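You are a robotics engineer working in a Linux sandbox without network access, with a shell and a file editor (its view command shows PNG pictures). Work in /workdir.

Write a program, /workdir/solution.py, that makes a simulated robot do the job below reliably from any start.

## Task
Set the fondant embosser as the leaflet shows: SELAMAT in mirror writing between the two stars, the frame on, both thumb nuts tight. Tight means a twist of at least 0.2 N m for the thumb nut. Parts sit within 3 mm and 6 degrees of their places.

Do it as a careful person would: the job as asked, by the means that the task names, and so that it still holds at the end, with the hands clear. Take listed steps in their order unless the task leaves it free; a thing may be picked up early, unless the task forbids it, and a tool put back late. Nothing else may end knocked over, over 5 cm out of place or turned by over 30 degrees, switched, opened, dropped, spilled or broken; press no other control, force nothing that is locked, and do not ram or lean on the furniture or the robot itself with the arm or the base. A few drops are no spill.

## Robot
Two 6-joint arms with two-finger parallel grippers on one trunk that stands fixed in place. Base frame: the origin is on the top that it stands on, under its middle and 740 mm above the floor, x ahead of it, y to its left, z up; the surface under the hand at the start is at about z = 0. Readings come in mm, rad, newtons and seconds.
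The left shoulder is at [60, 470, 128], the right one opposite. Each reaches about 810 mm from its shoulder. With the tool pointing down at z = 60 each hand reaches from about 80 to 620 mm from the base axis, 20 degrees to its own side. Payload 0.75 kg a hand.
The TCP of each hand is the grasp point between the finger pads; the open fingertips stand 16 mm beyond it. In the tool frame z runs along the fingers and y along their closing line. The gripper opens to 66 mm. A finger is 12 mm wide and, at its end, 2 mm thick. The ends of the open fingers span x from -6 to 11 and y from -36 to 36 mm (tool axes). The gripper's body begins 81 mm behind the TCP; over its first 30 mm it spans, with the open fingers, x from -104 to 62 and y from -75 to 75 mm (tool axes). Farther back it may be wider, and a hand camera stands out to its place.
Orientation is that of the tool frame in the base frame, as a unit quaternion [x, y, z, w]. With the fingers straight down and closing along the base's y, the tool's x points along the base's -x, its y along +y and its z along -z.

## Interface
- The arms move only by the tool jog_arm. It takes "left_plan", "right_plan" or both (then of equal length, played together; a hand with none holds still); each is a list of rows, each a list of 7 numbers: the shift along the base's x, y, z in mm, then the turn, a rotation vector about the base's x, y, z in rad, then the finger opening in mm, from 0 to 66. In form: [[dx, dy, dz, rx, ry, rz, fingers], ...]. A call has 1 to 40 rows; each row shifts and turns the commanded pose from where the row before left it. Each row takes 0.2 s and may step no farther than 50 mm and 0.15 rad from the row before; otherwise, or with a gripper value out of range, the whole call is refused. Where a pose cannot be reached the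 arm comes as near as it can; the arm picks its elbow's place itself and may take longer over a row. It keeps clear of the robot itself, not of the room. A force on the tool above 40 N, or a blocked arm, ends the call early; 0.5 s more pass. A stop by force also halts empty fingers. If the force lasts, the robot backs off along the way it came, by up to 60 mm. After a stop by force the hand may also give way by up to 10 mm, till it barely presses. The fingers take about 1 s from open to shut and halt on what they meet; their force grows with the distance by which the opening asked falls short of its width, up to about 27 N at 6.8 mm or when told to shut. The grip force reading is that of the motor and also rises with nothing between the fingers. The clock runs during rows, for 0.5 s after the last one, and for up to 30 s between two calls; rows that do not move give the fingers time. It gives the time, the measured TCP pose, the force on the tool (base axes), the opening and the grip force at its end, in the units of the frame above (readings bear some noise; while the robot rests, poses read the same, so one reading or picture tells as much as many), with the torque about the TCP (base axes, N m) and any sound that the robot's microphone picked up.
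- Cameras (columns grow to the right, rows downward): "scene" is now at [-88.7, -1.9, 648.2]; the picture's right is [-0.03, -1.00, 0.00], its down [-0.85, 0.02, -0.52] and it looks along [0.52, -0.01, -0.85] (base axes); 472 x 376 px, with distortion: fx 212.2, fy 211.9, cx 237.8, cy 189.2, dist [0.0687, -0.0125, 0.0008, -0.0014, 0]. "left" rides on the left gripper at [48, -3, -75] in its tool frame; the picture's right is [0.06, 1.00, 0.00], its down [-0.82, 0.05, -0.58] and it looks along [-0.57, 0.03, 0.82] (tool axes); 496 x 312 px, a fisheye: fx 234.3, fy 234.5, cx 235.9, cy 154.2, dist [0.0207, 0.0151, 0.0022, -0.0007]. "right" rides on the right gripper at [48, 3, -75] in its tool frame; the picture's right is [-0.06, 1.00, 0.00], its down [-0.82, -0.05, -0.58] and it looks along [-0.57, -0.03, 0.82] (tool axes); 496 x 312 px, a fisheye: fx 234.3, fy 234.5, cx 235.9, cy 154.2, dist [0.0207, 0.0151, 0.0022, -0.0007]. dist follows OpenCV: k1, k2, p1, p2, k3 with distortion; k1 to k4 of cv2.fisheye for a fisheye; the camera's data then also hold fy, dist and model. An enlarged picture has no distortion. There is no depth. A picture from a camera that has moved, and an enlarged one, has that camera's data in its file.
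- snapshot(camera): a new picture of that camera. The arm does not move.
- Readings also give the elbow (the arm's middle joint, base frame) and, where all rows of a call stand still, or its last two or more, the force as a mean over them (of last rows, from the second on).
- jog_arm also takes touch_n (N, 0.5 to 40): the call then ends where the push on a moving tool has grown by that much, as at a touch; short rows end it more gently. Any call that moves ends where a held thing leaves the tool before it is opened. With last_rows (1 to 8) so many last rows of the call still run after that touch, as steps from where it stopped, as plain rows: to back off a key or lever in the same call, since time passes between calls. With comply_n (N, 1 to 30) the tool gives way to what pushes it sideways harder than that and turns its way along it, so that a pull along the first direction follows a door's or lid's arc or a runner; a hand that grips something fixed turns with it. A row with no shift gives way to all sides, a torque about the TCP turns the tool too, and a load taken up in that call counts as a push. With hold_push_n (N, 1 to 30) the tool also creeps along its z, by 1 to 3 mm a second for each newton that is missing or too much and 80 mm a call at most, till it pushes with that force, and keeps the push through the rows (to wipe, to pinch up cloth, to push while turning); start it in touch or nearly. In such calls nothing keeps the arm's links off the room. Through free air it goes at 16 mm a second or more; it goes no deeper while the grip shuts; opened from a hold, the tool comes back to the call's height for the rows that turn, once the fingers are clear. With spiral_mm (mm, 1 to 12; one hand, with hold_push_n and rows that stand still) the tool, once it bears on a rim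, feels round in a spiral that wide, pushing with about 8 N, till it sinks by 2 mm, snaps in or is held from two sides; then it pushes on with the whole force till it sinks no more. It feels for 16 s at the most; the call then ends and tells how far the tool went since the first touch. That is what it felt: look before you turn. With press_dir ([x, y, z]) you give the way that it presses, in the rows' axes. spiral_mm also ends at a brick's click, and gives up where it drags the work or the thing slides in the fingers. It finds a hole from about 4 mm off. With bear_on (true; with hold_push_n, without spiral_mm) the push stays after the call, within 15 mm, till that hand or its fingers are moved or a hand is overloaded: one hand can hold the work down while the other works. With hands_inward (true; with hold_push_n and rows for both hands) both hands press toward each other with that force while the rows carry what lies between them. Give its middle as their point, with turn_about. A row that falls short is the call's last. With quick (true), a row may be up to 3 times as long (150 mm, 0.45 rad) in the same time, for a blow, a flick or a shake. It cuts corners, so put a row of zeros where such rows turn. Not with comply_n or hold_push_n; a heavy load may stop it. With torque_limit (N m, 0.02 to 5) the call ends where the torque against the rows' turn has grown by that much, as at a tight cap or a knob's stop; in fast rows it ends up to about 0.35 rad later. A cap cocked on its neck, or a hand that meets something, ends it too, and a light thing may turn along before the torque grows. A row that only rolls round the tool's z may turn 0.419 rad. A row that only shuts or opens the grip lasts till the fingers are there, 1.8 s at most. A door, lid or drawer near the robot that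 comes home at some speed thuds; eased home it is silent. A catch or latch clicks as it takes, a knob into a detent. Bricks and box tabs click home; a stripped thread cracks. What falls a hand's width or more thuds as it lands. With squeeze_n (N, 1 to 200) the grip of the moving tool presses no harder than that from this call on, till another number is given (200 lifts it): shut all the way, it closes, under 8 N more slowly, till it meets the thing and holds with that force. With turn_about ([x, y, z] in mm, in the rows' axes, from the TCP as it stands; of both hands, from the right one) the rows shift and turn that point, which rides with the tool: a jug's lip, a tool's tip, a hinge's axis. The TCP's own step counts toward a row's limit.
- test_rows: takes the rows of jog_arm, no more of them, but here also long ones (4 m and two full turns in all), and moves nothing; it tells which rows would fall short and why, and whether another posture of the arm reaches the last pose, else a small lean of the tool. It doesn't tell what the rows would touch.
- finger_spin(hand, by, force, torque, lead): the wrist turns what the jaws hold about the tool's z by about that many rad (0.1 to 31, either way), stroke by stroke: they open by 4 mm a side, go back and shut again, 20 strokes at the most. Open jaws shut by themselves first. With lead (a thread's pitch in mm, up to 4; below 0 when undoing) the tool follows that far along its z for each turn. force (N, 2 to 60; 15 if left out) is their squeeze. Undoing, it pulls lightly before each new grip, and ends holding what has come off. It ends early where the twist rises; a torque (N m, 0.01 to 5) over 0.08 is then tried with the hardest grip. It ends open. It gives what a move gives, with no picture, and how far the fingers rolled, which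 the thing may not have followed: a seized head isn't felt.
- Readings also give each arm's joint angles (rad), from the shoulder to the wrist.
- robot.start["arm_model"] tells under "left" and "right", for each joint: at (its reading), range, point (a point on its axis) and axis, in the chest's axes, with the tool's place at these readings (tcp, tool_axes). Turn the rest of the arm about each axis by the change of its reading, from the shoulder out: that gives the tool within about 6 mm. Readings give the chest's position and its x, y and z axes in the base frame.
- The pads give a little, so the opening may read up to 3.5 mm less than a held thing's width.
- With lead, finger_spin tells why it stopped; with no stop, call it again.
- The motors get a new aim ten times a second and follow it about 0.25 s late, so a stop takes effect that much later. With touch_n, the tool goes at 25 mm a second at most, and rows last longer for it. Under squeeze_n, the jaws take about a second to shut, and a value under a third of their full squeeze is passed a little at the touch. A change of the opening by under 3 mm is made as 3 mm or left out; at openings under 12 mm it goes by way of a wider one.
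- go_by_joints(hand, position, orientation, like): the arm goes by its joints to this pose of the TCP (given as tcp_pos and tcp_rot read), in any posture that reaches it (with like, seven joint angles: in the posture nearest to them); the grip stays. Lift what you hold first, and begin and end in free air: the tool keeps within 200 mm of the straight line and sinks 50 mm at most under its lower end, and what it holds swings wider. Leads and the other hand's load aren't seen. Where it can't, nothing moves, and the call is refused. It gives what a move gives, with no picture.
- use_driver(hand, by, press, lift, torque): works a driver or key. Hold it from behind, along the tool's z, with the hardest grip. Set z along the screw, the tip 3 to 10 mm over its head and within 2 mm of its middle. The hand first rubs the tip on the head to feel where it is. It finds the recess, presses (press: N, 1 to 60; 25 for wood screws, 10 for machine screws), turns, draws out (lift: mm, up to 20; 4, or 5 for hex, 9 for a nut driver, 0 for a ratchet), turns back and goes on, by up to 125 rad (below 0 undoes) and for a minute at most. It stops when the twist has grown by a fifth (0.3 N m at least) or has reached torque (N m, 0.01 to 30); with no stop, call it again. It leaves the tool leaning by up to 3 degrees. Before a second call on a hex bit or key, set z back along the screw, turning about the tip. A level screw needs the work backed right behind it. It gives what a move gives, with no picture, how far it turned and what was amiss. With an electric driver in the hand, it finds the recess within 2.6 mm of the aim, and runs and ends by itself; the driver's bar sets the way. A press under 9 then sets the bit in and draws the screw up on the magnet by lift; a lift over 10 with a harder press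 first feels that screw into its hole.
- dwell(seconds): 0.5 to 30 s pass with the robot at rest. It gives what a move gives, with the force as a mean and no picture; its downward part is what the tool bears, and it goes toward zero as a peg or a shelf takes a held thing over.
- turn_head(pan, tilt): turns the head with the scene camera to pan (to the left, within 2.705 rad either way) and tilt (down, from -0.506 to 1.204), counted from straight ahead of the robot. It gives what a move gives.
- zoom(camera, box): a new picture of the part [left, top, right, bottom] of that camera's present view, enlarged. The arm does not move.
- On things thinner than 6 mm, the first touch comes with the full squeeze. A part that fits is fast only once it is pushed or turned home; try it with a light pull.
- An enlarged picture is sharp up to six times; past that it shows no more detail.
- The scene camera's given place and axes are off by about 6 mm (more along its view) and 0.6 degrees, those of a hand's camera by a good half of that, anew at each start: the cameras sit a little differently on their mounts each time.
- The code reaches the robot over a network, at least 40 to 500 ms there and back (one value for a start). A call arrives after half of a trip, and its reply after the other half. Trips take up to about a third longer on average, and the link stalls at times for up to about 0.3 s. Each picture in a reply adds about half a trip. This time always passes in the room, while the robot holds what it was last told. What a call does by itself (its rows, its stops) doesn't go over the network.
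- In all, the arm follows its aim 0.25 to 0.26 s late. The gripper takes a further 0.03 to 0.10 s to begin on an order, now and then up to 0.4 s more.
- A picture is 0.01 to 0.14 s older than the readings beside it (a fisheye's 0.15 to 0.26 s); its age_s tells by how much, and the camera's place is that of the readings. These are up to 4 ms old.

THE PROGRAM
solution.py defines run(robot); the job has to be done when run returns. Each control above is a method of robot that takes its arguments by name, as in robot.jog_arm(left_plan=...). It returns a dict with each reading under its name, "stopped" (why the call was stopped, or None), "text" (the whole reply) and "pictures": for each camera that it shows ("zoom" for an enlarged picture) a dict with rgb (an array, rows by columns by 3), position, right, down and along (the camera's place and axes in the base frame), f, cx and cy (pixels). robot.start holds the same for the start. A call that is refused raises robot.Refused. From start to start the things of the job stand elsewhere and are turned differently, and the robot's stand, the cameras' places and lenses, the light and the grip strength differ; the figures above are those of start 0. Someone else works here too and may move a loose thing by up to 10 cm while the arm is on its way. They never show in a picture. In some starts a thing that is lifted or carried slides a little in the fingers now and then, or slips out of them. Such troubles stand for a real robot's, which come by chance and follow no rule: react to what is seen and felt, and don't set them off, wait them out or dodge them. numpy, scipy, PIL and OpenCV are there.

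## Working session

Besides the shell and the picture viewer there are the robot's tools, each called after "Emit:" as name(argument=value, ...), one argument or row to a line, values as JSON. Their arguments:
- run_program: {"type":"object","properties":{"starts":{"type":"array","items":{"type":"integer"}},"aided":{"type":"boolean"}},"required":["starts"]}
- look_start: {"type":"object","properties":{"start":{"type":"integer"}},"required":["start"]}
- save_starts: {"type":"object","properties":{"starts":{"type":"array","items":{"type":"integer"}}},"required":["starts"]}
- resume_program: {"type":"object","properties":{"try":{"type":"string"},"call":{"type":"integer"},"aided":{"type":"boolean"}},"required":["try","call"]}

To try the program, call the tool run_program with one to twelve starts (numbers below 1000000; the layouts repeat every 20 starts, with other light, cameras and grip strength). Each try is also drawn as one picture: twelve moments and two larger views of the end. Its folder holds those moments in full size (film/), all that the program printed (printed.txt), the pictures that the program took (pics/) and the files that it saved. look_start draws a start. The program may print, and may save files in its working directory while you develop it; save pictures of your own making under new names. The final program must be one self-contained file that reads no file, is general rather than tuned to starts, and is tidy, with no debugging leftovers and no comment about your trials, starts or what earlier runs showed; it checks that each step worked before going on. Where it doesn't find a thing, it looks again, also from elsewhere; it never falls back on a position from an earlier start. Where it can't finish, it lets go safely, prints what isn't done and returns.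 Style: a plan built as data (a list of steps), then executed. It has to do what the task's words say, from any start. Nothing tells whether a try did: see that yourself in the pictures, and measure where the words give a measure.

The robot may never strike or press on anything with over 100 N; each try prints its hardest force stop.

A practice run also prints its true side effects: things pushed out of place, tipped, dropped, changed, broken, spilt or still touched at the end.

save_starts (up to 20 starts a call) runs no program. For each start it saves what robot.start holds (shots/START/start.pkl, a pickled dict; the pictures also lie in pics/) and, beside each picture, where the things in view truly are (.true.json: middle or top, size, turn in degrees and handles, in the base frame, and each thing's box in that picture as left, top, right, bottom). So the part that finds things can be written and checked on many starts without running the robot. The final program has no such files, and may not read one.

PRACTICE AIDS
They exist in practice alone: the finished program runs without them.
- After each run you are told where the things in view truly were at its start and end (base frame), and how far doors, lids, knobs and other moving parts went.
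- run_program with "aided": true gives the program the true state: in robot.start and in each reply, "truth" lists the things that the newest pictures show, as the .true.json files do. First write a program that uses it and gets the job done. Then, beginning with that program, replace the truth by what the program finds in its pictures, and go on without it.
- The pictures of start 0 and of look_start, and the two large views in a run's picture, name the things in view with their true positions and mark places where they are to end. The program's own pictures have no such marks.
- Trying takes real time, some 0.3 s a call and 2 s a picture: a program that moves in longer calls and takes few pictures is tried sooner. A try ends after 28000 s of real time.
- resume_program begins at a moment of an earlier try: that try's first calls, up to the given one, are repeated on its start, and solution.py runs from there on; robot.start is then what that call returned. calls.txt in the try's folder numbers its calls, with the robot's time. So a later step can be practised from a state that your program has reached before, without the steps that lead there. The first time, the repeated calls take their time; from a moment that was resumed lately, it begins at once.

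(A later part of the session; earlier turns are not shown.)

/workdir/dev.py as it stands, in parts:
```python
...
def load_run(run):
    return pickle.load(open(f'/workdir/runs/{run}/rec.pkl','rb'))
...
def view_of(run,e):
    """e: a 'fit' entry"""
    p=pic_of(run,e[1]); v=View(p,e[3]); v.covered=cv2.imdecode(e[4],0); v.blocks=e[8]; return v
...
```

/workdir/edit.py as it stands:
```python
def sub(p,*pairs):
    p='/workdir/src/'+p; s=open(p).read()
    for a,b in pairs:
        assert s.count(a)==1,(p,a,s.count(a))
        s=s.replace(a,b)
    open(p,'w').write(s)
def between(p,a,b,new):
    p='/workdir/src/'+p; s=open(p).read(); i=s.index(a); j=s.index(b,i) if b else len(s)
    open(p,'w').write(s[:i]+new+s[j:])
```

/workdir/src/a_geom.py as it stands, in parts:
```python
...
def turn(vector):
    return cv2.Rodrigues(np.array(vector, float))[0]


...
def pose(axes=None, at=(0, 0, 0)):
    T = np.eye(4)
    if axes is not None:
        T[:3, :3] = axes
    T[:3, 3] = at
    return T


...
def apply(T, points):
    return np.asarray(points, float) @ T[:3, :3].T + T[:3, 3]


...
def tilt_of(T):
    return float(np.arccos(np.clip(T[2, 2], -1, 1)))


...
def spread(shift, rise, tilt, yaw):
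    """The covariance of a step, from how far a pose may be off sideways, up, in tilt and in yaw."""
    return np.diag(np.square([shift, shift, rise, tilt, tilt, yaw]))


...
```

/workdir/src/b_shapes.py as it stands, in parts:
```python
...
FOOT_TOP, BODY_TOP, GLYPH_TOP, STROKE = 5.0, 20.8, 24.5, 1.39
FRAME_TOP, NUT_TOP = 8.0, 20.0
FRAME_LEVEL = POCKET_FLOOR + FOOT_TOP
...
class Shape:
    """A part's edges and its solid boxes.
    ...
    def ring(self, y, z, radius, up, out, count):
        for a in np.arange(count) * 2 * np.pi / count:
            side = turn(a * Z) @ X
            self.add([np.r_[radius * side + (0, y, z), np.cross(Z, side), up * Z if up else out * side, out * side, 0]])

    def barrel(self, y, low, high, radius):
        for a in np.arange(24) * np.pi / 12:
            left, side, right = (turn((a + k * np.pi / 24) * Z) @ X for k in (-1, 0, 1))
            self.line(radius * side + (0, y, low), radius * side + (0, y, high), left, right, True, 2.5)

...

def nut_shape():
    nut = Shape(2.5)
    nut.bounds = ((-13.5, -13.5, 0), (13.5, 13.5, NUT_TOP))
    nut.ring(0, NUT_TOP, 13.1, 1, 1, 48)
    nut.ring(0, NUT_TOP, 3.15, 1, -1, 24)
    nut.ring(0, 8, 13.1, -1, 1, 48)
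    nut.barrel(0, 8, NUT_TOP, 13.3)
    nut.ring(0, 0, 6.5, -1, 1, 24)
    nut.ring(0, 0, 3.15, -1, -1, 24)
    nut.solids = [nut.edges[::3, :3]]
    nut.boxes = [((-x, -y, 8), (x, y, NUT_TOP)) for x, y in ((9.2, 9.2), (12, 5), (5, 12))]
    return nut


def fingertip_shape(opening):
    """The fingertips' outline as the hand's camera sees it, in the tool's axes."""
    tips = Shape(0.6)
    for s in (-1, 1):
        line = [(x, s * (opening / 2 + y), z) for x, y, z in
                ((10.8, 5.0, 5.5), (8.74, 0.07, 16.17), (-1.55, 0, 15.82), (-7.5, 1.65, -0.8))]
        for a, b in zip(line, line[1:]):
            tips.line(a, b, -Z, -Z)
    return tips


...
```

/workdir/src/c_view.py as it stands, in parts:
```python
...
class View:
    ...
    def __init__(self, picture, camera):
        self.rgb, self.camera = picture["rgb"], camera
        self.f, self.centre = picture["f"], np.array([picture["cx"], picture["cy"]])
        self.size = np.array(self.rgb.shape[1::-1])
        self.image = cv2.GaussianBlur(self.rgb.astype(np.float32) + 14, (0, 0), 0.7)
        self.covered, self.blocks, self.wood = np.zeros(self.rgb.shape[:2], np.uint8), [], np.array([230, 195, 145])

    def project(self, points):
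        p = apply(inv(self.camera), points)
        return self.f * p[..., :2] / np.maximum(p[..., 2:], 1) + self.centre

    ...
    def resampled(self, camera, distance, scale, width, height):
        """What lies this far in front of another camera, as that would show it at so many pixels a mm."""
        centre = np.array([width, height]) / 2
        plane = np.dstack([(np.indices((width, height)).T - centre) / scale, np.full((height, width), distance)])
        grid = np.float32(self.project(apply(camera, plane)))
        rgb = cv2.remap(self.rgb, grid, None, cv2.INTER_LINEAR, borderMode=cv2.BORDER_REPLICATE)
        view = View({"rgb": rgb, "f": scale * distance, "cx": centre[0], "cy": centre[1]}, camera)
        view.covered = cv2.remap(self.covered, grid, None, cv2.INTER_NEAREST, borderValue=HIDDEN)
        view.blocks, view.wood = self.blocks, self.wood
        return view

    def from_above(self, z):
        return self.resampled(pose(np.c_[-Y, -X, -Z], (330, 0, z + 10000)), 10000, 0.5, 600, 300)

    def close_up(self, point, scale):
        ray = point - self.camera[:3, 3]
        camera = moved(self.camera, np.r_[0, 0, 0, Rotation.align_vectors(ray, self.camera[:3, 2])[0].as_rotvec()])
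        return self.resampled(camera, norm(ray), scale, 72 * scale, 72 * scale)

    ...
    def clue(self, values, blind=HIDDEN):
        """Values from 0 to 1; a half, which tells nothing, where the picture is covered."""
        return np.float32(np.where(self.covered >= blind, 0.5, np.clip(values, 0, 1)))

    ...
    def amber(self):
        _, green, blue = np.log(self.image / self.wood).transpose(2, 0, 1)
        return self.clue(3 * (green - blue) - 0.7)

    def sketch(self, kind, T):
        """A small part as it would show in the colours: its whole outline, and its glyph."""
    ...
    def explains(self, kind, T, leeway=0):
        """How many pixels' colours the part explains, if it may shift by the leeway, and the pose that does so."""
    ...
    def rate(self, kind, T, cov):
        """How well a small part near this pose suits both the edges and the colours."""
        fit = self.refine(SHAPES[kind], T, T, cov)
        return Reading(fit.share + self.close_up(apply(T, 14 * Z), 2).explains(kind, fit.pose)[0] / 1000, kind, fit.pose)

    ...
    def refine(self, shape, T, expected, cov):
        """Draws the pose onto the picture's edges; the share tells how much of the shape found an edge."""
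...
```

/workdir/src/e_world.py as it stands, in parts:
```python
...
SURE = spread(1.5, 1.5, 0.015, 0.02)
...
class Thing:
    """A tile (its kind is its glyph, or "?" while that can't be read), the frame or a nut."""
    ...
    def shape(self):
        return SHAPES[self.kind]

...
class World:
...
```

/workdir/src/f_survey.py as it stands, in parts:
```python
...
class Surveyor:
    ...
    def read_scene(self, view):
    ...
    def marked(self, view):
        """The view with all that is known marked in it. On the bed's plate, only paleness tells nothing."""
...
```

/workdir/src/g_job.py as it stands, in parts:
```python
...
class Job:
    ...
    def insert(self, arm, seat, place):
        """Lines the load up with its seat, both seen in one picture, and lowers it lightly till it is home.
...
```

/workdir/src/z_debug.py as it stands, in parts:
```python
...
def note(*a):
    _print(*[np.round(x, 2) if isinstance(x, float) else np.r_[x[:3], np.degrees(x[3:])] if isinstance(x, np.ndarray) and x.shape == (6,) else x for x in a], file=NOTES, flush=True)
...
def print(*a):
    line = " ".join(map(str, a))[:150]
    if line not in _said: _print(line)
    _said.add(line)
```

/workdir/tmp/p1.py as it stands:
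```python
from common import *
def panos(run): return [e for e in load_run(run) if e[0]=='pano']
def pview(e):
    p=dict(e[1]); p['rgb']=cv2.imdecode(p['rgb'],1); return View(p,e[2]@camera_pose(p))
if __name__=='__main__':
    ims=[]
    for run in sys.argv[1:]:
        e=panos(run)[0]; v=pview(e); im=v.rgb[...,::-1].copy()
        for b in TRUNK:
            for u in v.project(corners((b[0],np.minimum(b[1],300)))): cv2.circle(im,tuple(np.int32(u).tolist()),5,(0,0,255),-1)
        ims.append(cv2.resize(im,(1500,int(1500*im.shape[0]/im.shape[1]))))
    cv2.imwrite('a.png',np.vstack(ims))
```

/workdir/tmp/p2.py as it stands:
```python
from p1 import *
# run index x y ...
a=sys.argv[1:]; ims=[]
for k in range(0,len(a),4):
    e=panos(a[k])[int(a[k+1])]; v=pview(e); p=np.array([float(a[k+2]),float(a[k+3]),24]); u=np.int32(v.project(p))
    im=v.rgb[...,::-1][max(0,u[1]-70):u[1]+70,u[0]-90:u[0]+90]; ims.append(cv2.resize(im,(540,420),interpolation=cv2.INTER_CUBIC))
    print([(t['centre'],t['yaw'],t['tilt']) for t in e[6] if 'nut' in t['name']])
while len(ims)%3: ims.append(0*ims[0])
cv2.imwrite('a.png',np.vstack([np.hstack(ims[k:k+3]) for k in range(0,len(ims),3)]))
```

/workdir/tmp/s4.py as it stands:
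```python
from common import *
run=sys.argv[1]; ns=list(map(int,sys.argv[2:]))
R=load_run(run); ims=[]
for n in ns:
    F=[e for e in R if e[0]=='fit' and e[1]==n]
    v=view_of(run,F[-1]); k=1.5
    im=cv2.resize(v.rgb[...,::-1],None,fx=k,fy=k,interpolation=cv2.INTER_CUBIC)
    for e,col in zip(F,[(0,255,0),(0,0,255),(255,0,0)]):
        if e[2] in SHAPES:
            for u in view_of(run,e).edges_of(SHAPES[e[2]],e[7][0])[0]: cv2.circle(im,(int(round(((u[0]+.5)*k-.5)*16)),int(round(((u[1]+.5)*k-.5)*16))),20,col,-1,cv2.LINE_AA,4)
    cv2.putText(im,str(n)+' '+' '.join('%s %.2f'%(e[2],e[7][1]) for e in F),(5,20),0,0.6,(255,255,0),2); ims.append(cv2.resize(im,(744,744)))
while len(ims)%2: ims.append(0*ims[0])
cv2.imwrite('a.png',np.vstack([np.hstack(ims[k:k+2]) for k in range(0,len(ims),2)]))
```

View /workdir/tmp/a.png

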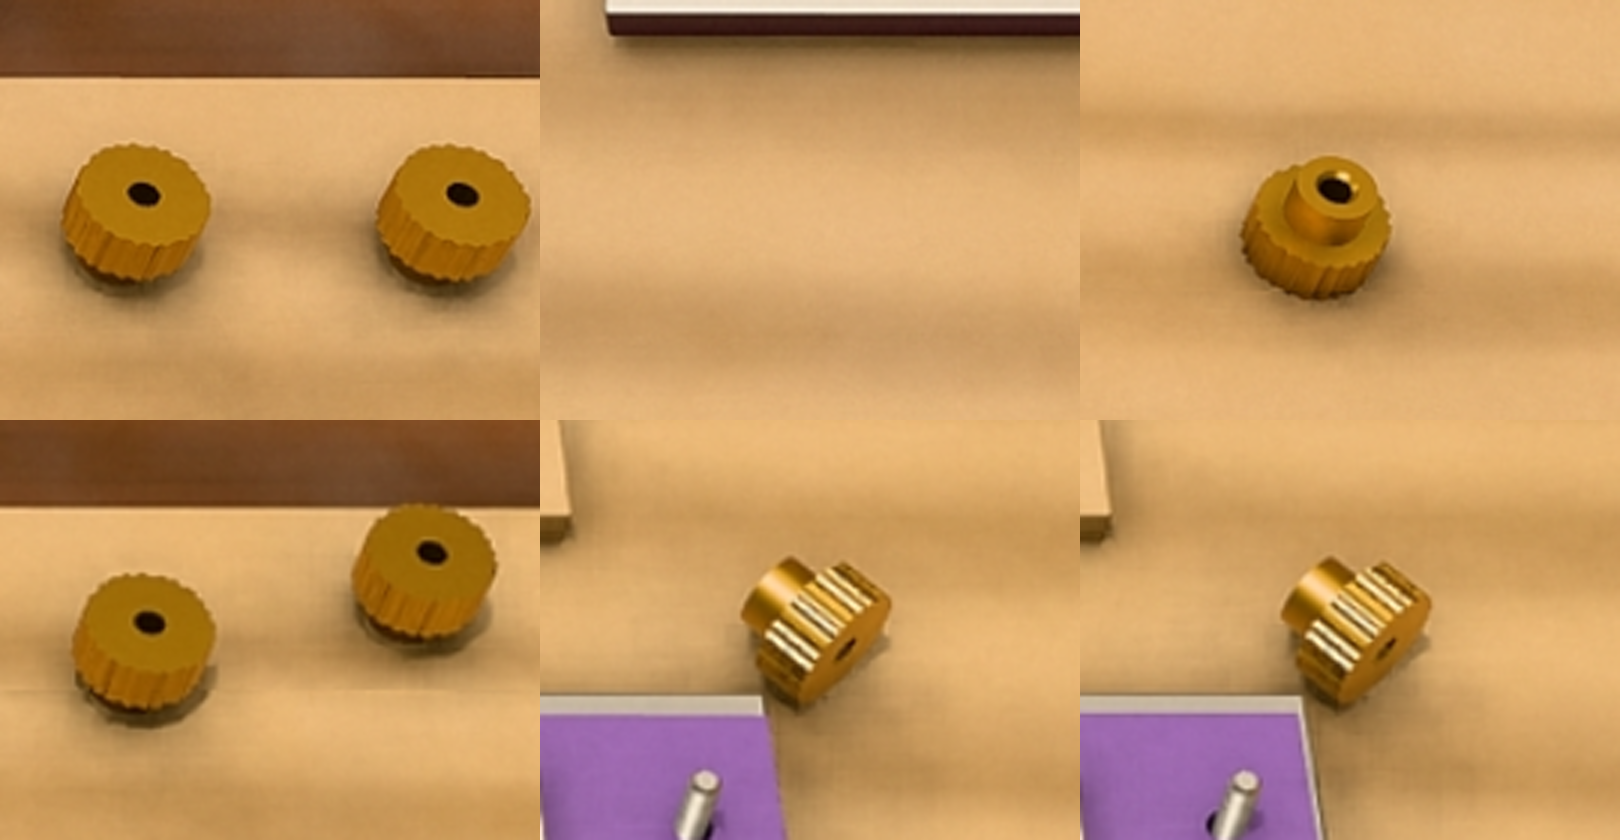

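```bash
cd /workdir/tmp; python3 - <<'E'
from p1 import *
for r in ('040_start36','040_start39'):
    R=load_run(r); tr={e[1]:e[4].get('truth') for e in R if e[0]=='call'}
    print(r,[ (k,[(t['centre'],t['tilt']) for t in e[6] if 'nut' in t['name'] and t['tilt']>5]) for k,e in enumerate(panos(r))])
    print([(e[1],round(e[7][1],2)) for e in R if e[0]=='fit' and e[2]=='nut' and e[1]>(690 if r[-1]=='6' else 586) and e[3][2,3]<400])
    print([(e[1],e[2][:3,3].round().tolist()) for e in R if e[0]=='handview'])
E
python3 p2.py 040_start36 5 232 42 040_start36 6 232 42 040_start36 8 404 -304; mv a.png b.png; python3 s4.py 040_start36 705 710 724 750; python3 -c "
import cv2,numpy as np
a=cv2.imread('a.png');b=cv2.imread('b.png');b=cv2.resize(b,(a.shape[1],int(b.shape[0]*a.shape[1]/b.shape[1])));cv2.imwrite('a.png',np.vstack([a,b]))"
```

```text
040_start36 [(0, []), (1, []), (2, []), (3, []), (4, []), (5, [([233.0, 38.0, 24.0], 180)]), (6, [([233.0, 37.0, 24.0], 180)]), (7, [([403.0, -301.0, 24.0], 180)]), (8, [([403.0, -301.0, 24.0], 180)]), (9, [([403.0, -301.0, 24.0], 180)]), (10, [([404.0, -304.0, 24.0], 180)]), (11, [([404.0, -304.0, 24.0], 180)])]
[(695, 0.48), (705, 0.63), (708, 0.63), (710, 0.61), (724, 0.57), (750, 0.54), (773, 0.59), (776, 0.55), (783, 0.56), (805, 0.59), (809, 0.6), (811, 0.6), (823, 0.55), (849, 0.52), (872, 0.59)]
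[(169, [240.0, -143.0, 245.0]), (171, [402.0, -142.0, 246.0]), (174, [239.0, -236.0, 248.0]), (176, [398.0, -238.0, 244.0]), (179, [239.0, 235.0, 244.0]), (181, [397.0, 238.0, 241.0]), (269, [240.0, -141.0, 244.0]), (271, [401.0, -142.0, 244.0]), (301, [241.0, -142.0, 244.0]), (303, [399.0, -142.0, 242.0]), (306, [239.0, -235.0, 247.0]), (308, [397.0, -238.0, 242.0]), (311, [238.0, 237.0, 245.0]), (313, [397.0, 238.0, 242.0]), (697, [242.0, 146.0, 244.0]), (699, [402.0, 145.0, 243.0]), (702, [239.0, 236.0, 244.0]), (780, [404.0, -143.0, 233.0])]
040_start39 [(0, []), (1, []), (2, []), (3, []), (4, [([362.0, -205.0, 27.0], 90)]), (5, [([362.0, -205.0, 27.0], 90)]), (6, [([362.0, -205.0, 27.0], 90)]), (7, [([362.0, -205.0, 27.0], 90)]), (8, [([362.0, -205.0, 27.0], 90)]), (9, [([362.0, -205.0, 27.0], 90)]), (10, [([362.0, -205.0, 27.0], 90)]), (11, [([362.0, -205.0, 27.0], 90)]), (12, [([362.0, -205.0, 27.0], 90)])]
[(588, 0.5), (607, 0.48), (645, 0.55), (664, 0.45), (702, 0.5), (721, 0.48), (759, 0.5), (778, 0.51)]
[(193, [403.0, 134.0, 248.0]), (609, [243.0, 136.0, 248.0]), (611, [403.0, 135.0, 247.0]), (614, [236.0, 244.0, 249.0]), (616, [395.0, 244.0, 248.0]), (619, [236.0, -240.0, 246.0]), (621, [396.0, -240.0, 247.0]), (624, [248.0, -138.0, 246.0]), (626, [407.0, -139.0, 247.0]), (666, [243.0, 135.0, 248.0]), (668, [402.0, 135.0, 247.0]), (671, [237.0, 244.0, 249.0]), (673, [395.0, 244.0, 247.0]), (676, [236.0, -239.0, 248.0]), (678, [396.0, -239.0, 247.0]), (681, [247.0, -138.0, 249.0]), (683, [407.0, -139.0, 247.0]), (723, [244.0, 135.0, 249.0]), (725, [404.0, 135.0, 246.0]), (728, [237.0, 245.0, 249.0]), (730, [397.0, 245.0, 247.0]), (733, [237.0, -241.0, 249.0]), (735, [396.0, -241.0, 247.0]), (738, [247.0, -138.0, 249.0]), (740, [406.0, -138.0, 248.0]), (780, [244.0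, 136.0, 248.0]), (782, [405.0, 135.0, 247.0]), (785, [237.0, 244.0, 249.0]), (787, [396.0, 245.0, 247.0]), (790, [235.0, -240.0, 249.0]), (792, [396.0, -240.0, 248.0]), (795, [246.0, -138.0, 249.0]), (797, [405.0, -138.0, 248.0])]
[([233.0, 38.0, 24.0], 161.0, 180), ([425.0, -360.0, 24.0], 180.0, 0)]
[([233.0, 37.0, 24.0], 161.0, 180), ([305.0, 52.0, 49.0], -170.0, 0)]
[([403.0, -301.0, 24.0], -107.0, 180), ([305.0, 52.0, 49.0], -170.0, 0)]
```

View /workdir/tmp/a.png

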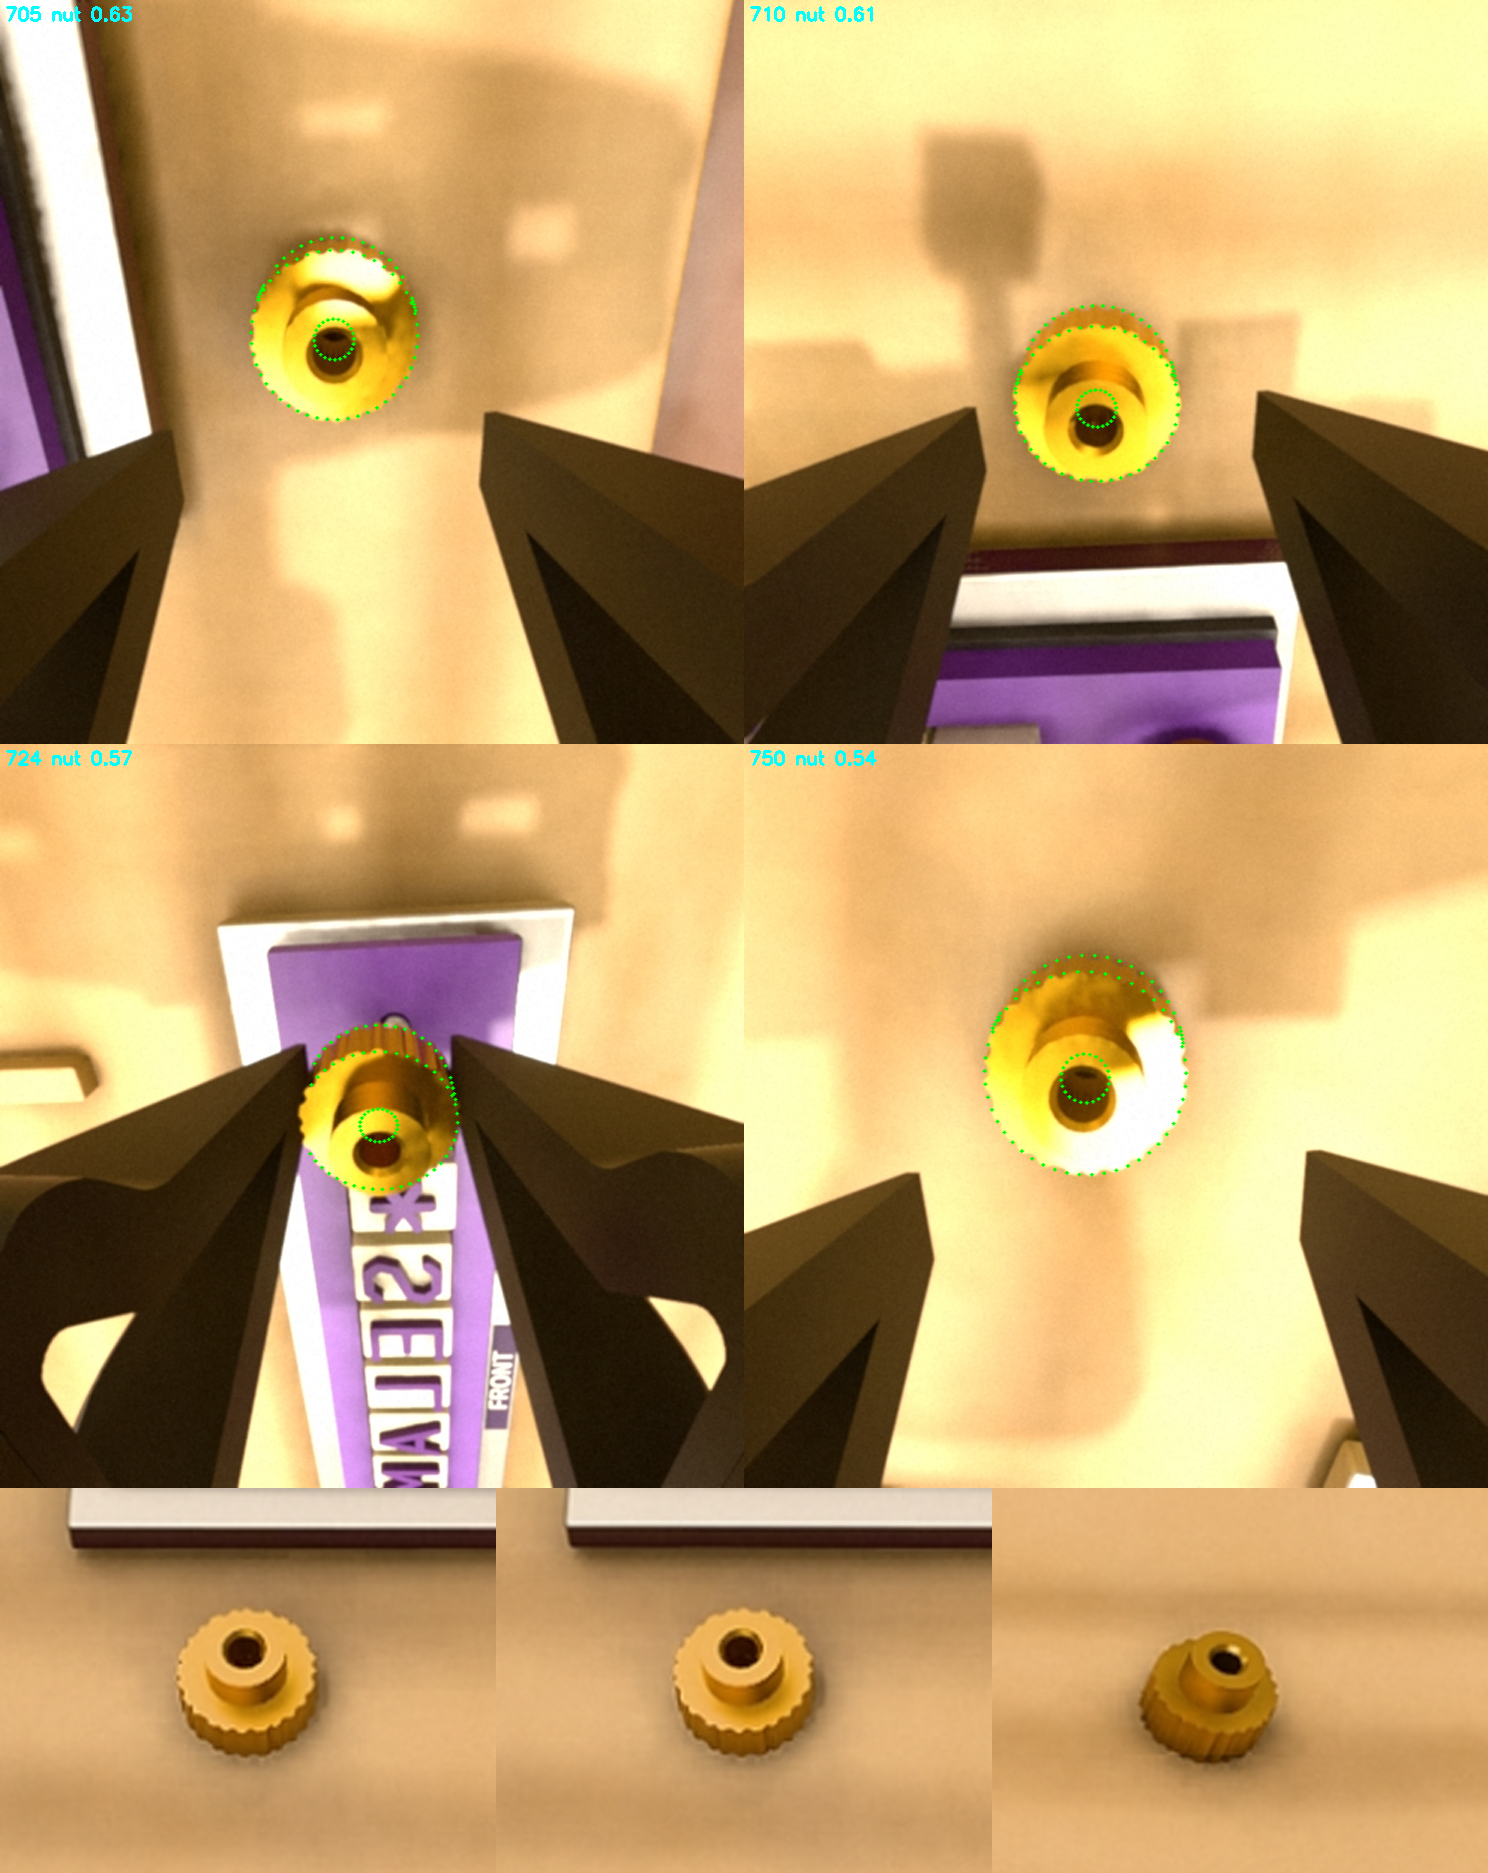

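```bash
cd /workdir/tmp; cat > n1.py <<'E'
from common import *
def mk(rc=7.3,rb=3.15,rch=4.2,base=True,h=8,barrel=True):
    nut = Shape(2.5)
    nut.bounds = ((-13.5, -13.5, 0), (13.5, 13.5, NUT_TOP))
    nut.ring(0, NUT_TOP, 13.1, 1, 1, 48); nut.ring(0, NUT_TOP, 3.15, 1, -1, 24); nut.ring(0, h, 13.1, -1, 1, 48)
    nut.barrel(0, h, NUT_TOP, 13.3)
    nut.ring(0, 0, rc, -1, 1, 28)
    if rch: nut.ring(0, 0, rch, -1, -1, 24)
    n=len(nut.edges)
    if base:
        nut.ring(0,h,rc,0,1,28); nut.edges[n:,6:9]=nut.edges[n:,9:12]
    if barrel: nut.barrel(0,0,h,rc)
    nut.boxes = [((-x, -y, h), (x, y, NUT_TOP)) for x, y in ((9.2, 9.2), (12, 5), (5, 12))]+[((-x,-y,0),(x,y,h)) for x,y in ((5,5),(6.5,2.7),(2.7,6.5))]
    return nut
FLIP=pose(turn(np.pi*X),(0,0,28))
if __name__=='__main__':
  run='040_start36'; R=load_run(run)
  F=[e for e in R if e[0]=='fit' and e[2]=='nut' and e[1]>700 and e[3][2,3]<400]
  V=[(view_of(run,e),e[7][0]@FLIP) for e in F]
  cov=spread(1.5,2,0.02,0.02)
  def sc(**k):
    s=mk(**k); r=[v.refine(s,T,T,cov).share for v,T in V]; print(k,round(np.mean(r),3),np.round(r,2))
  for rc in (6.7,7,7.3,7.6): sc(rc=rc)
  for rch in (3.15,3.6,3.9,4.2,4.5): sc(rc=7,rch=rch)
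  for h in (7,7.5,8.5): sc(rc=7,rch=4,h=h)
  sc(rc=7,rch=4,base=False); sc(rc=7,rch=4,barrel=False)
E
python3 n1.py
```

```text
{'rc': 6.7} 0.548 [0.59 0.59 0.59 0.5  0.53 0.55 0.52 0.56 0.54 0.57 0.58 0.48 0.51 0.58]
{'rc': 7} 0.542 [0.58 0.56 0.59 0.48 0.53 0.56 0.5  0.56 0.54 0.56 0.57 0.52 0.48 0.57]
{'rc': 7.3} 0.547 [0.56 0.55 0.57 0.54 0.53 0.57 0.51 0.54 0.57 0.54 0.55 0.56 0.52 0.56]
{'rc': 7.6} 0.63 [0.65 0.7  0.66 0.63 0.62 0.61 0.59 0.59 0.61 0.64 0.63 0.63 0.58 0.69]
{'rc': 7, 'rch': 3.15} 0.526 [0.53 0.53 0.56 0.53 0.48 0.51 0.49 0.53 0.5  0.54 0.58 0.53 0.52 0.55]
{'rc': 7, 'rch': 3.6} 0.555 [0.57 0.55 0.6  0.53 0.53 0.56 0.52 0.54 0.57 0.56 0.6  0.51 0.56 0.58]
{'rc': 7, 'rch': 3.9} 0.523 [0.55 0.51 0.56 0.52 0.49 0.55 0.49 0.48 0.55 0.49 0.56 0.49 0.54 0.53]
{'rc': 7, 'rch': 4.2} 0.542 [0.58 0.56 0.59 0.48 0.53 0.56 0.5  0.56 0.54 0.56 0.57 0.52 0.48 0.57]
{'rc': 7, 'rch': 4.5} 0.508 [0.52 0.51 0.57 0.47 0.49 0.55 0.47 0.52 0.51 0.53 0.53 0.44 0.48 0.52]
{'rc': 7, 'rch': 4, 'h': 7} 0.526 [0.55 0.51 0.58 0.51 0.52 0.56 0.48 0.53 0.54 0.51 0.55 0.51 0.49 0.53]
{'rc': 7, 'rch': 4, 'h': 7.5} 0.52 [0.54 0.52 0.56 0.52 0.52 0.55 0.47 0.5  0.54 0.5  0.56 0.48 0.51 0.54]
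{'rc': 7, 'rch': 4, 'h': 8.5} 0.536 [0.57 0.55 0.6  0.51 0.51 0.55 0.51 0.53 0.54 0.55 0.55 0.49 0.49 0.57]
{'rc': 7, 'rch': 4, 'base': False} 0.538 [0.56 0.56 0.59 0.5  0.52 0.54 0.53 0.52 0.55 0.55 0.55 0.48 0.5  0.58]
{'rc': 7, 'rch': 4, 'barrel': False} 0.531 [0.54 0.56 0.58 0.51 0.48 0.55 0.5  0.53 0.56 0.53 0.54 0.48 0.49 0.57]
```

```bash
cd /workdir/tmp; cat > n2.py <<'E'
from n1 import *
run='040_start36'; R=load_run(run)
F=[e for e in R if e[0]=='fit' and e[2]=='nut' and e[1]>700 and e[3][2,3]<400]
V=[(view_of(run,e),e[7][0]@FLIP) for e in F]
cov=spread(1.5,2,0.02,0.02)
def sc(**k):
    s=mk(**k); r=[v.refine(s,T,T,cov).share for v,T in V]; print(k,round(np.mean(r),3),np.round(r,2))
for rc in (7.45,7.6,7.75,7.9): sc(rc=rc)
for rch in (3.15,3.7,4.0,4.1,4.3): sc(rc=7.6,rch=rch)
for h in (7.5,8.5): sc(rc=7.6,rch=4.1,h=h)
sc(rc=7.6,rch=4.1,base=False); sc(rc=7.6,rch=4.1,barrel=False)
s=mk(7.6,rch=4.1); ims=[]
for v,T in V[:8]:
    f=v.refine(s,T,T,cov); u=np.int32(v.project(apply(f.pose,10*Z))); ims.append(big(v,[(s,f.pose,(255,0,0))],(u[0]-90,max(0,u[1]-90),u[0]+90,max(0,u[1]-90)+180),2))
cv2.imwrite('a.png',np.vstack([np.hstack(ims[:4]),np.hstack(ims[4:])]))
E
python3 n2.py
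```

```text
{'rc': 7.45} 0.58 [0.59 0.62 0.6  0.59 0.57 0.59 0.55 0.53 0.58 0.57 0.59 0.6  0.54 0.62]
{'rc': 7.6} 0.63 [0.65 0.7  0.66 0.63 0.62 0.61 0.59 0.59 0.61 0.64 0.63 0.63 0.58 0.69]
{'rc': 7.75} 0.662 [0.7  0.73 0.69 0.66 0.64 0.64 0.61 0.62 0.64 0.69 0.66 0.65 0.6  0.73]
{'rc': 7.9} 0.675 [0.71 0.74 0.7  0.67 0.66 0.65 0.63 0.63 0.65 0.71 0.68 0.65 0.61 0.75]
{'rc': 7.6, 'rch': 3.15} 0.603 [0.63 0.68 0.64 0.58 0.58 0.57 0.57 0.57 0.6  0.62 0.61 0.58 0.58 0.64]
{'rc': 7.6, 'rch': 3.7} 0.61 [0.64 0.64 0.64 0.6  0.58 0.63 0.6  0.57 0.63 0.63 0.61 0.56 0.58 0.64]
{'rc': 7.6, 'rch': 4.0} 0.614 [0.62 0.69 0.65 0.64 0.61 0.59 0.6  0.55 0.59 0.61 0.6  0.63 0.54 0.68]
{'rc': 7.6, 'rch': 4.1} 0.628 [0.64 0.7  0.66 0.64 0.61 0.61 0.59 0.58 0.61 0.63 0.62 0.63 0.56 0.69]
{'rc': 7.6, 'rch': 4.3} 0.623 [0.65 0.68 0.66 0.62 0.59 0.61 0.57 0.58 0.62 0.64 0.63 0.62 0.57 0.68]
{'rc': 7.6, 'rch': 4.1, 'h': 7.5} 0.595 [0.62 0.66 0.61 0.63 0.58 0.59 0.55 0.56 0.58 0.59 0.57 0.61 0.53 0.66]
{'rc': 7.6, 'rch': 4.1, 'h': 8.5} 0.65 [0.66 0.72 0.69 0.66 0.64 0.62 0.61 0.61 0.63 0.66 0.65 0.64 0.6  0.71]
{'rc': 7.6, 'rch': 4.1, 'base': False} 0.632 [0.66 0.7  0.67 0.65 0.61 0.6  0.6  0.6  0.61 0.63 0.62 0.64 0.55 0.71]
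{'rc': 7.6, 'rch': 4.1, 'barrel': False} 0.629 [0.65 0.7  0.66 0.64 0.62 0.61 0.6  0.58 0.61 0.63 0.63 0.63 0.56 0.7 ]
```

View /workdir/tmp/a.png

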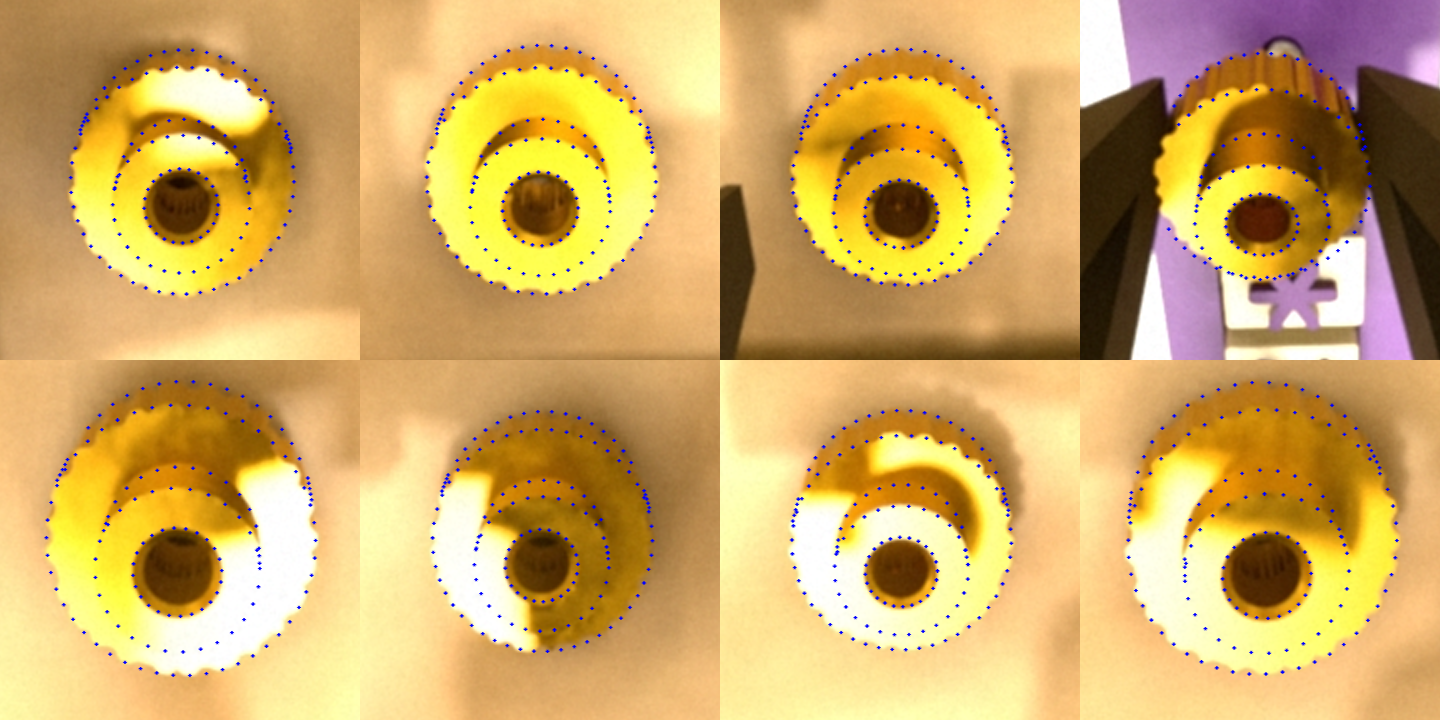

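```bash
cd /workdir && cat > tmp/e2.py <<'E'
import sys; sys.path.insert(0,'/workdir')
from edit import *
between('b_shapes.py','def nut_shape','def fingertip_shape','''def nut_shape():
    """A knurled head on a collar; the origin is under the collar."""
    nut = Shape(2.5)
    nut.bounds = ((-13.5, -13.5, 0), (13.5, 13.5, NUT_TOP))
    nut.ring(0, NUT_TOP, 13.1, 1, 1, 48)
    nut.ring(0, NUT_TOP, 3.15, 1, -1, 24)
    nut.ring(0, COLLAR, 13.1, -1, 1, 48)
    nut.barrel(0, COLLAR, NUT_TOP, 13.3)
    nut.ring(0, 0, 4.15, -1, -1, 30)
    nut.ring(0, 0, 8, -1, 1, 10)
    for z in (0, COLLAR):
        nut.ring(0, z, 8, 0, 1, 20)
    nut.barrel(0, 0, COLLAR, 8)
    circle = np.array([turn(a * Z) @ X for a in np.arange(16) * np.pi / 8])
    for radius, low, high in ((13.2, COLLAR, NUT_TOP), (8, 0, COLLAR)):
        nut.solids.append(np.vstack([radius * circle + z * Z for z in (low, high)]))
        nut.boxes += [((-x, -y, low), (x, y, high)) for x, y in radius * np.array([(0.7, 0.7), (0.9, 0.4), (0.4, 0.9)])]
    return nut


''')
sub('b_shapes.py',('FRAME_TOP, NUT_TOP = 8.0, 20.0','FRAME_TOP, COLLAR, NUT_TOP = 8.0, 8.0, 20.0'))
sub('c_view.py',('''        _, green, blue = np.log(self.image / self.wood).transpose(2, 0, 1)
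        return self.clue(3 * (green - blue) - 0.7)
''','''        """What is more yellow than both the board's wood and its own surroundings."""
        _, green, blue = np.log(self.image / self.wood).transpose(2, 0, 1)
        tint = np.uint8(np.clip(200 * (green - blue), 0, 255))
        return self.clue((tint - np.float32(cv2.medianBlur(tint, 1 + int(35 * self.scale) * 2))) / 40 - 0.4)
'''),
('view.blocks, view.wood = self.blocks, self.wood','view.blocks, view.wood, view.scale = self.blocks, self.wood, scale'),
('''        self.covered, self.blocks, self.wood = np.zeros(self.rgb.shape[:2], np.uint8), [], np.array([230, 195, 145])
''','''        self.covered, self.blocks = np.zeros(self.rgb.shape[:2], np.uint8), []
        self.wood, self.scale = np.array([230, 195, 145]), 1.0
'''))
E
python3 tmp/e2.py; cd tmp; cat > s6.py <<'E'
from p1 import *
import dev
def nt(*a):
    if 'nut' in a[:2]: note(*a)
dev.note=nt
def replay(run,k):
    e=panos(run)[k]; v=pview(e); w=World(); S=Surveyor(None,w); w.board,w.bed=e[3],e[4]
    w.things=[Thing(kind,T,SURE if sure else 4*SURE) for kind,T,sure in e[5]]
    S.read_scene(v); return w,e,v
if __name__=='__main__':
  a=sys.argv[1:]
  for run,k in zip(a[::2],a[1::2]):
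    w,e,v=replay(run,int(k))
    print(run,k,[(apply(t.pose,10*Z).round().tolist(),round(np.degrees(tilt_of(t.pose)))) for t in w.things if t.kind=='nut'],'TRUE',[(t['centre'],t['tilt']) for t in e[6] if 'nut' in t['name']])
E
python3 s6.py 040_start36 5 040_start36 7 040_start36 11 > o1.txt & python3 s6.py 040_start39 4 040_start39 5 040_start21 1 040_start21 2 >o2.txt; wait; cat o1.txt o2.txt
```

```text
  peak nut 0.6 [[ 426. -358.   26.]]
  found nut 1.41 ('nut', 0, 1.41, 0)
  peak nut 0.51 [[230.  42.  26.]]
  found nut 1.23 ('nut', 0, 1.21, 0) ('nut', 180, 1.29, 0) ('nut', 9, 1.16, 0)
  peak nut 0.3 [[154. 528.  26.]]
  found nut 0.44 ('nut', 1, 0.31, 0) ('nut', 90, 0.34, 0) ('nut', 111, 0.56, 0)
040_start36 5 [([425.0, -357.0, 24.0], 0), ([234.0, 43.0, 24.0], 180)] TRUE [([233.0, 38.0, 24.0], 180), ([425.0, -360.0, 24.0], 0)]
  seat nut True 0.78 [  -0.03    0.39   -0.27   -0.16    0.15 -150.17]
  peak nut 0.59 [[ 398. -294.   26.]]
  found nut 1.28 ('nut', 0, 1.19, 0) ('nut', 180, 1.34, 0) ('nut', 89, 1.31, 0)
040_start36 7 [([306.0, 58.0, 50.0], 0), ([402.0, -297.0, 24.0], 180)] TRUE [([403.0, -301.0, 24.0], 180), ([305.0, 52.0, 49.0], 0)]
  seat nut True 0.78 [  -0.03    0.38   -0.27   -0.15    0.15 -150.17]
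  peak nut 0.59 [[ 400. -298.   26.]]
  found nut 1.29 ('nut', 0, 1.2, 0) ('nut', 180, 1.35, 0) ('nut', 89, 1.29, 0)
040_start36 11 [([306.0, 58.0, 50.0], 0), ([404.0, -300.0, 24.0], 180)] TRUE [([404.0, -304.0, 24.0], 180), ([305.0, 52.0, 49.0], 0)]
  peak nut 0.6 [[ 454. -296.   26.]]
  found nut 1.37 ('nut', 0, 1.37, 0)
  peak nut 0.37 [[140. 586.  26.]]
  found nut 0.66 ('nut', 0, 0.56, 0) ('nut', 90, 0.67, 0) ('nut', 132, 0.78, 0)
  peak nut 0.34 [[116. 458.  26.]]
  found nut 0.59 ('nut', 0, 0.58, 0) ('nut', 90, 0.64, 0) ('nut', 62, 0.71, 0)
  peak nut 0.32 [[ 366. -194.   26.]]
  found nut 0.92 ('nut', 0, 0.66, 0) ('nut', 90, 0.98, 0) ('nut', 90, 0.99, 0)
  peak nut 0.3 [[132. 600.  26.]]
  found nut 0.62 ('nut', 0, 0.53, 0) ('nut', 91, 0.68, 0) ('nut', 133, 0.73, 0)
040_start39 4 [([454.0, -295.0, 24.0], 0), ([371.0, -193.0, 27.0], 90)] TRUE [([362.0, -205.0, 27.0], 90), ([444.0, -307.0, 24.0], 0)]
  seat nut True 0.83 [   0.26   -0.25   -0.51    0.52   -1.07 -150.24]
  peak nut 0.37 [[116. 460.  26.]]
  found nut 0.67 ('nut', 0, 0.67, 0) ('nut', 91, 0.65, 0) ('nut', 74, 0.67, 0)
  peak nut 0.37 [[138. 588.  26.]]
  found nut 0.62 ('nut', 0, 0.51, 0) ('nut', 90, 0.68, 0) ('nut', 131, 0.69, 0)
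  peak nut 0.32 [[ 366. -194.   26.]]
  found nut 0.93 ('nut', 0, 0.63, 0) ('nut', 90, 0.99, 0) ('nut', 90, 0.99, 0)
040_start39 5 [([315.0, 116.0, 49.0], 1), ([371.0, -193.0, 27.0], 90)] TRUE [([362.0, -205.0, 27.0], 90), ([305.0, 103.0, 49.0], 0)]
  peak nut 0.58 [[ 424. -320.   26.]]
  found nut 1.39 ('nut', 0, 1.39, 0)
  peak nut 0.6 [[ 424. -254.   26.]]
  found nut 1.41 ('nut', 0, 1.41, 0)
  peak nut 0.39 [[140. 570.  26.]]
  found nut 0.68 ('nut', 0, 0.54, 0) ('nut', 90, 0.72, 0) ('nut', 132, 0.8, 0)
040_start21 1 [([424.0, -319.0, 24.0], 0), ([425.0, -254.0, 24.0], 0)] TRUE [([425.0, -245.0, 24.0], 0), ([425.0, -310.0, 24.0], 0)]
  seat nut True 0.82 [ 0.1  -0.17 -0.42 -0.74 -0.   60.21]
  seat nut True 0.79 [ -0.33   0.42  -0.13   0.8   -1.01 119.85]
040_start21 2 [([310.0, 98.0, 50.0], 1), ([305.0, -179.0, 50.0], 1)] TRUE [([305.0, 103.0, 49.0], 0), ([305.0, -173.0, 49.0], 0)]
```

```bash
cd /workdir/tmp; cat > n3.py <<'E'
from s6 import *
dev.note=lambda *a:None
w,e,v=replay('040_start39',5); S=Surveyor(None,w); nut=[t for t in w.things if t.kind=='nut'][1]; w.things.remove(nut)
m=S.marked(v); top=m.from_above(26); c=m.close_up(apply(nut.pose,10*Z),2)
g=lambda a: cv2.cvtColor(np.uint8(255*a),cv2.COLOR_GRAY2BGR)
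r1=np.hstack([top.rgb[...,::-1],g(top.amber)])
r2=np.hstack([cv2.resize(x,(400,400)) for x in (c.rgb[...,::-1].copy(),g(c.amber),g(c.sketch('nut',nut.pose)[0]))])
cv2.imwrite('a.png',np.vstack([r1,r2])); print(v.wood,c.explains('nut',nut.pose)[0],c.rate('nut',nut.pose,SURE).score)
E
python3 n3.py
```

```text
[223.64 176.32 115.49] 224.44803007683615 0.988338135358501
```

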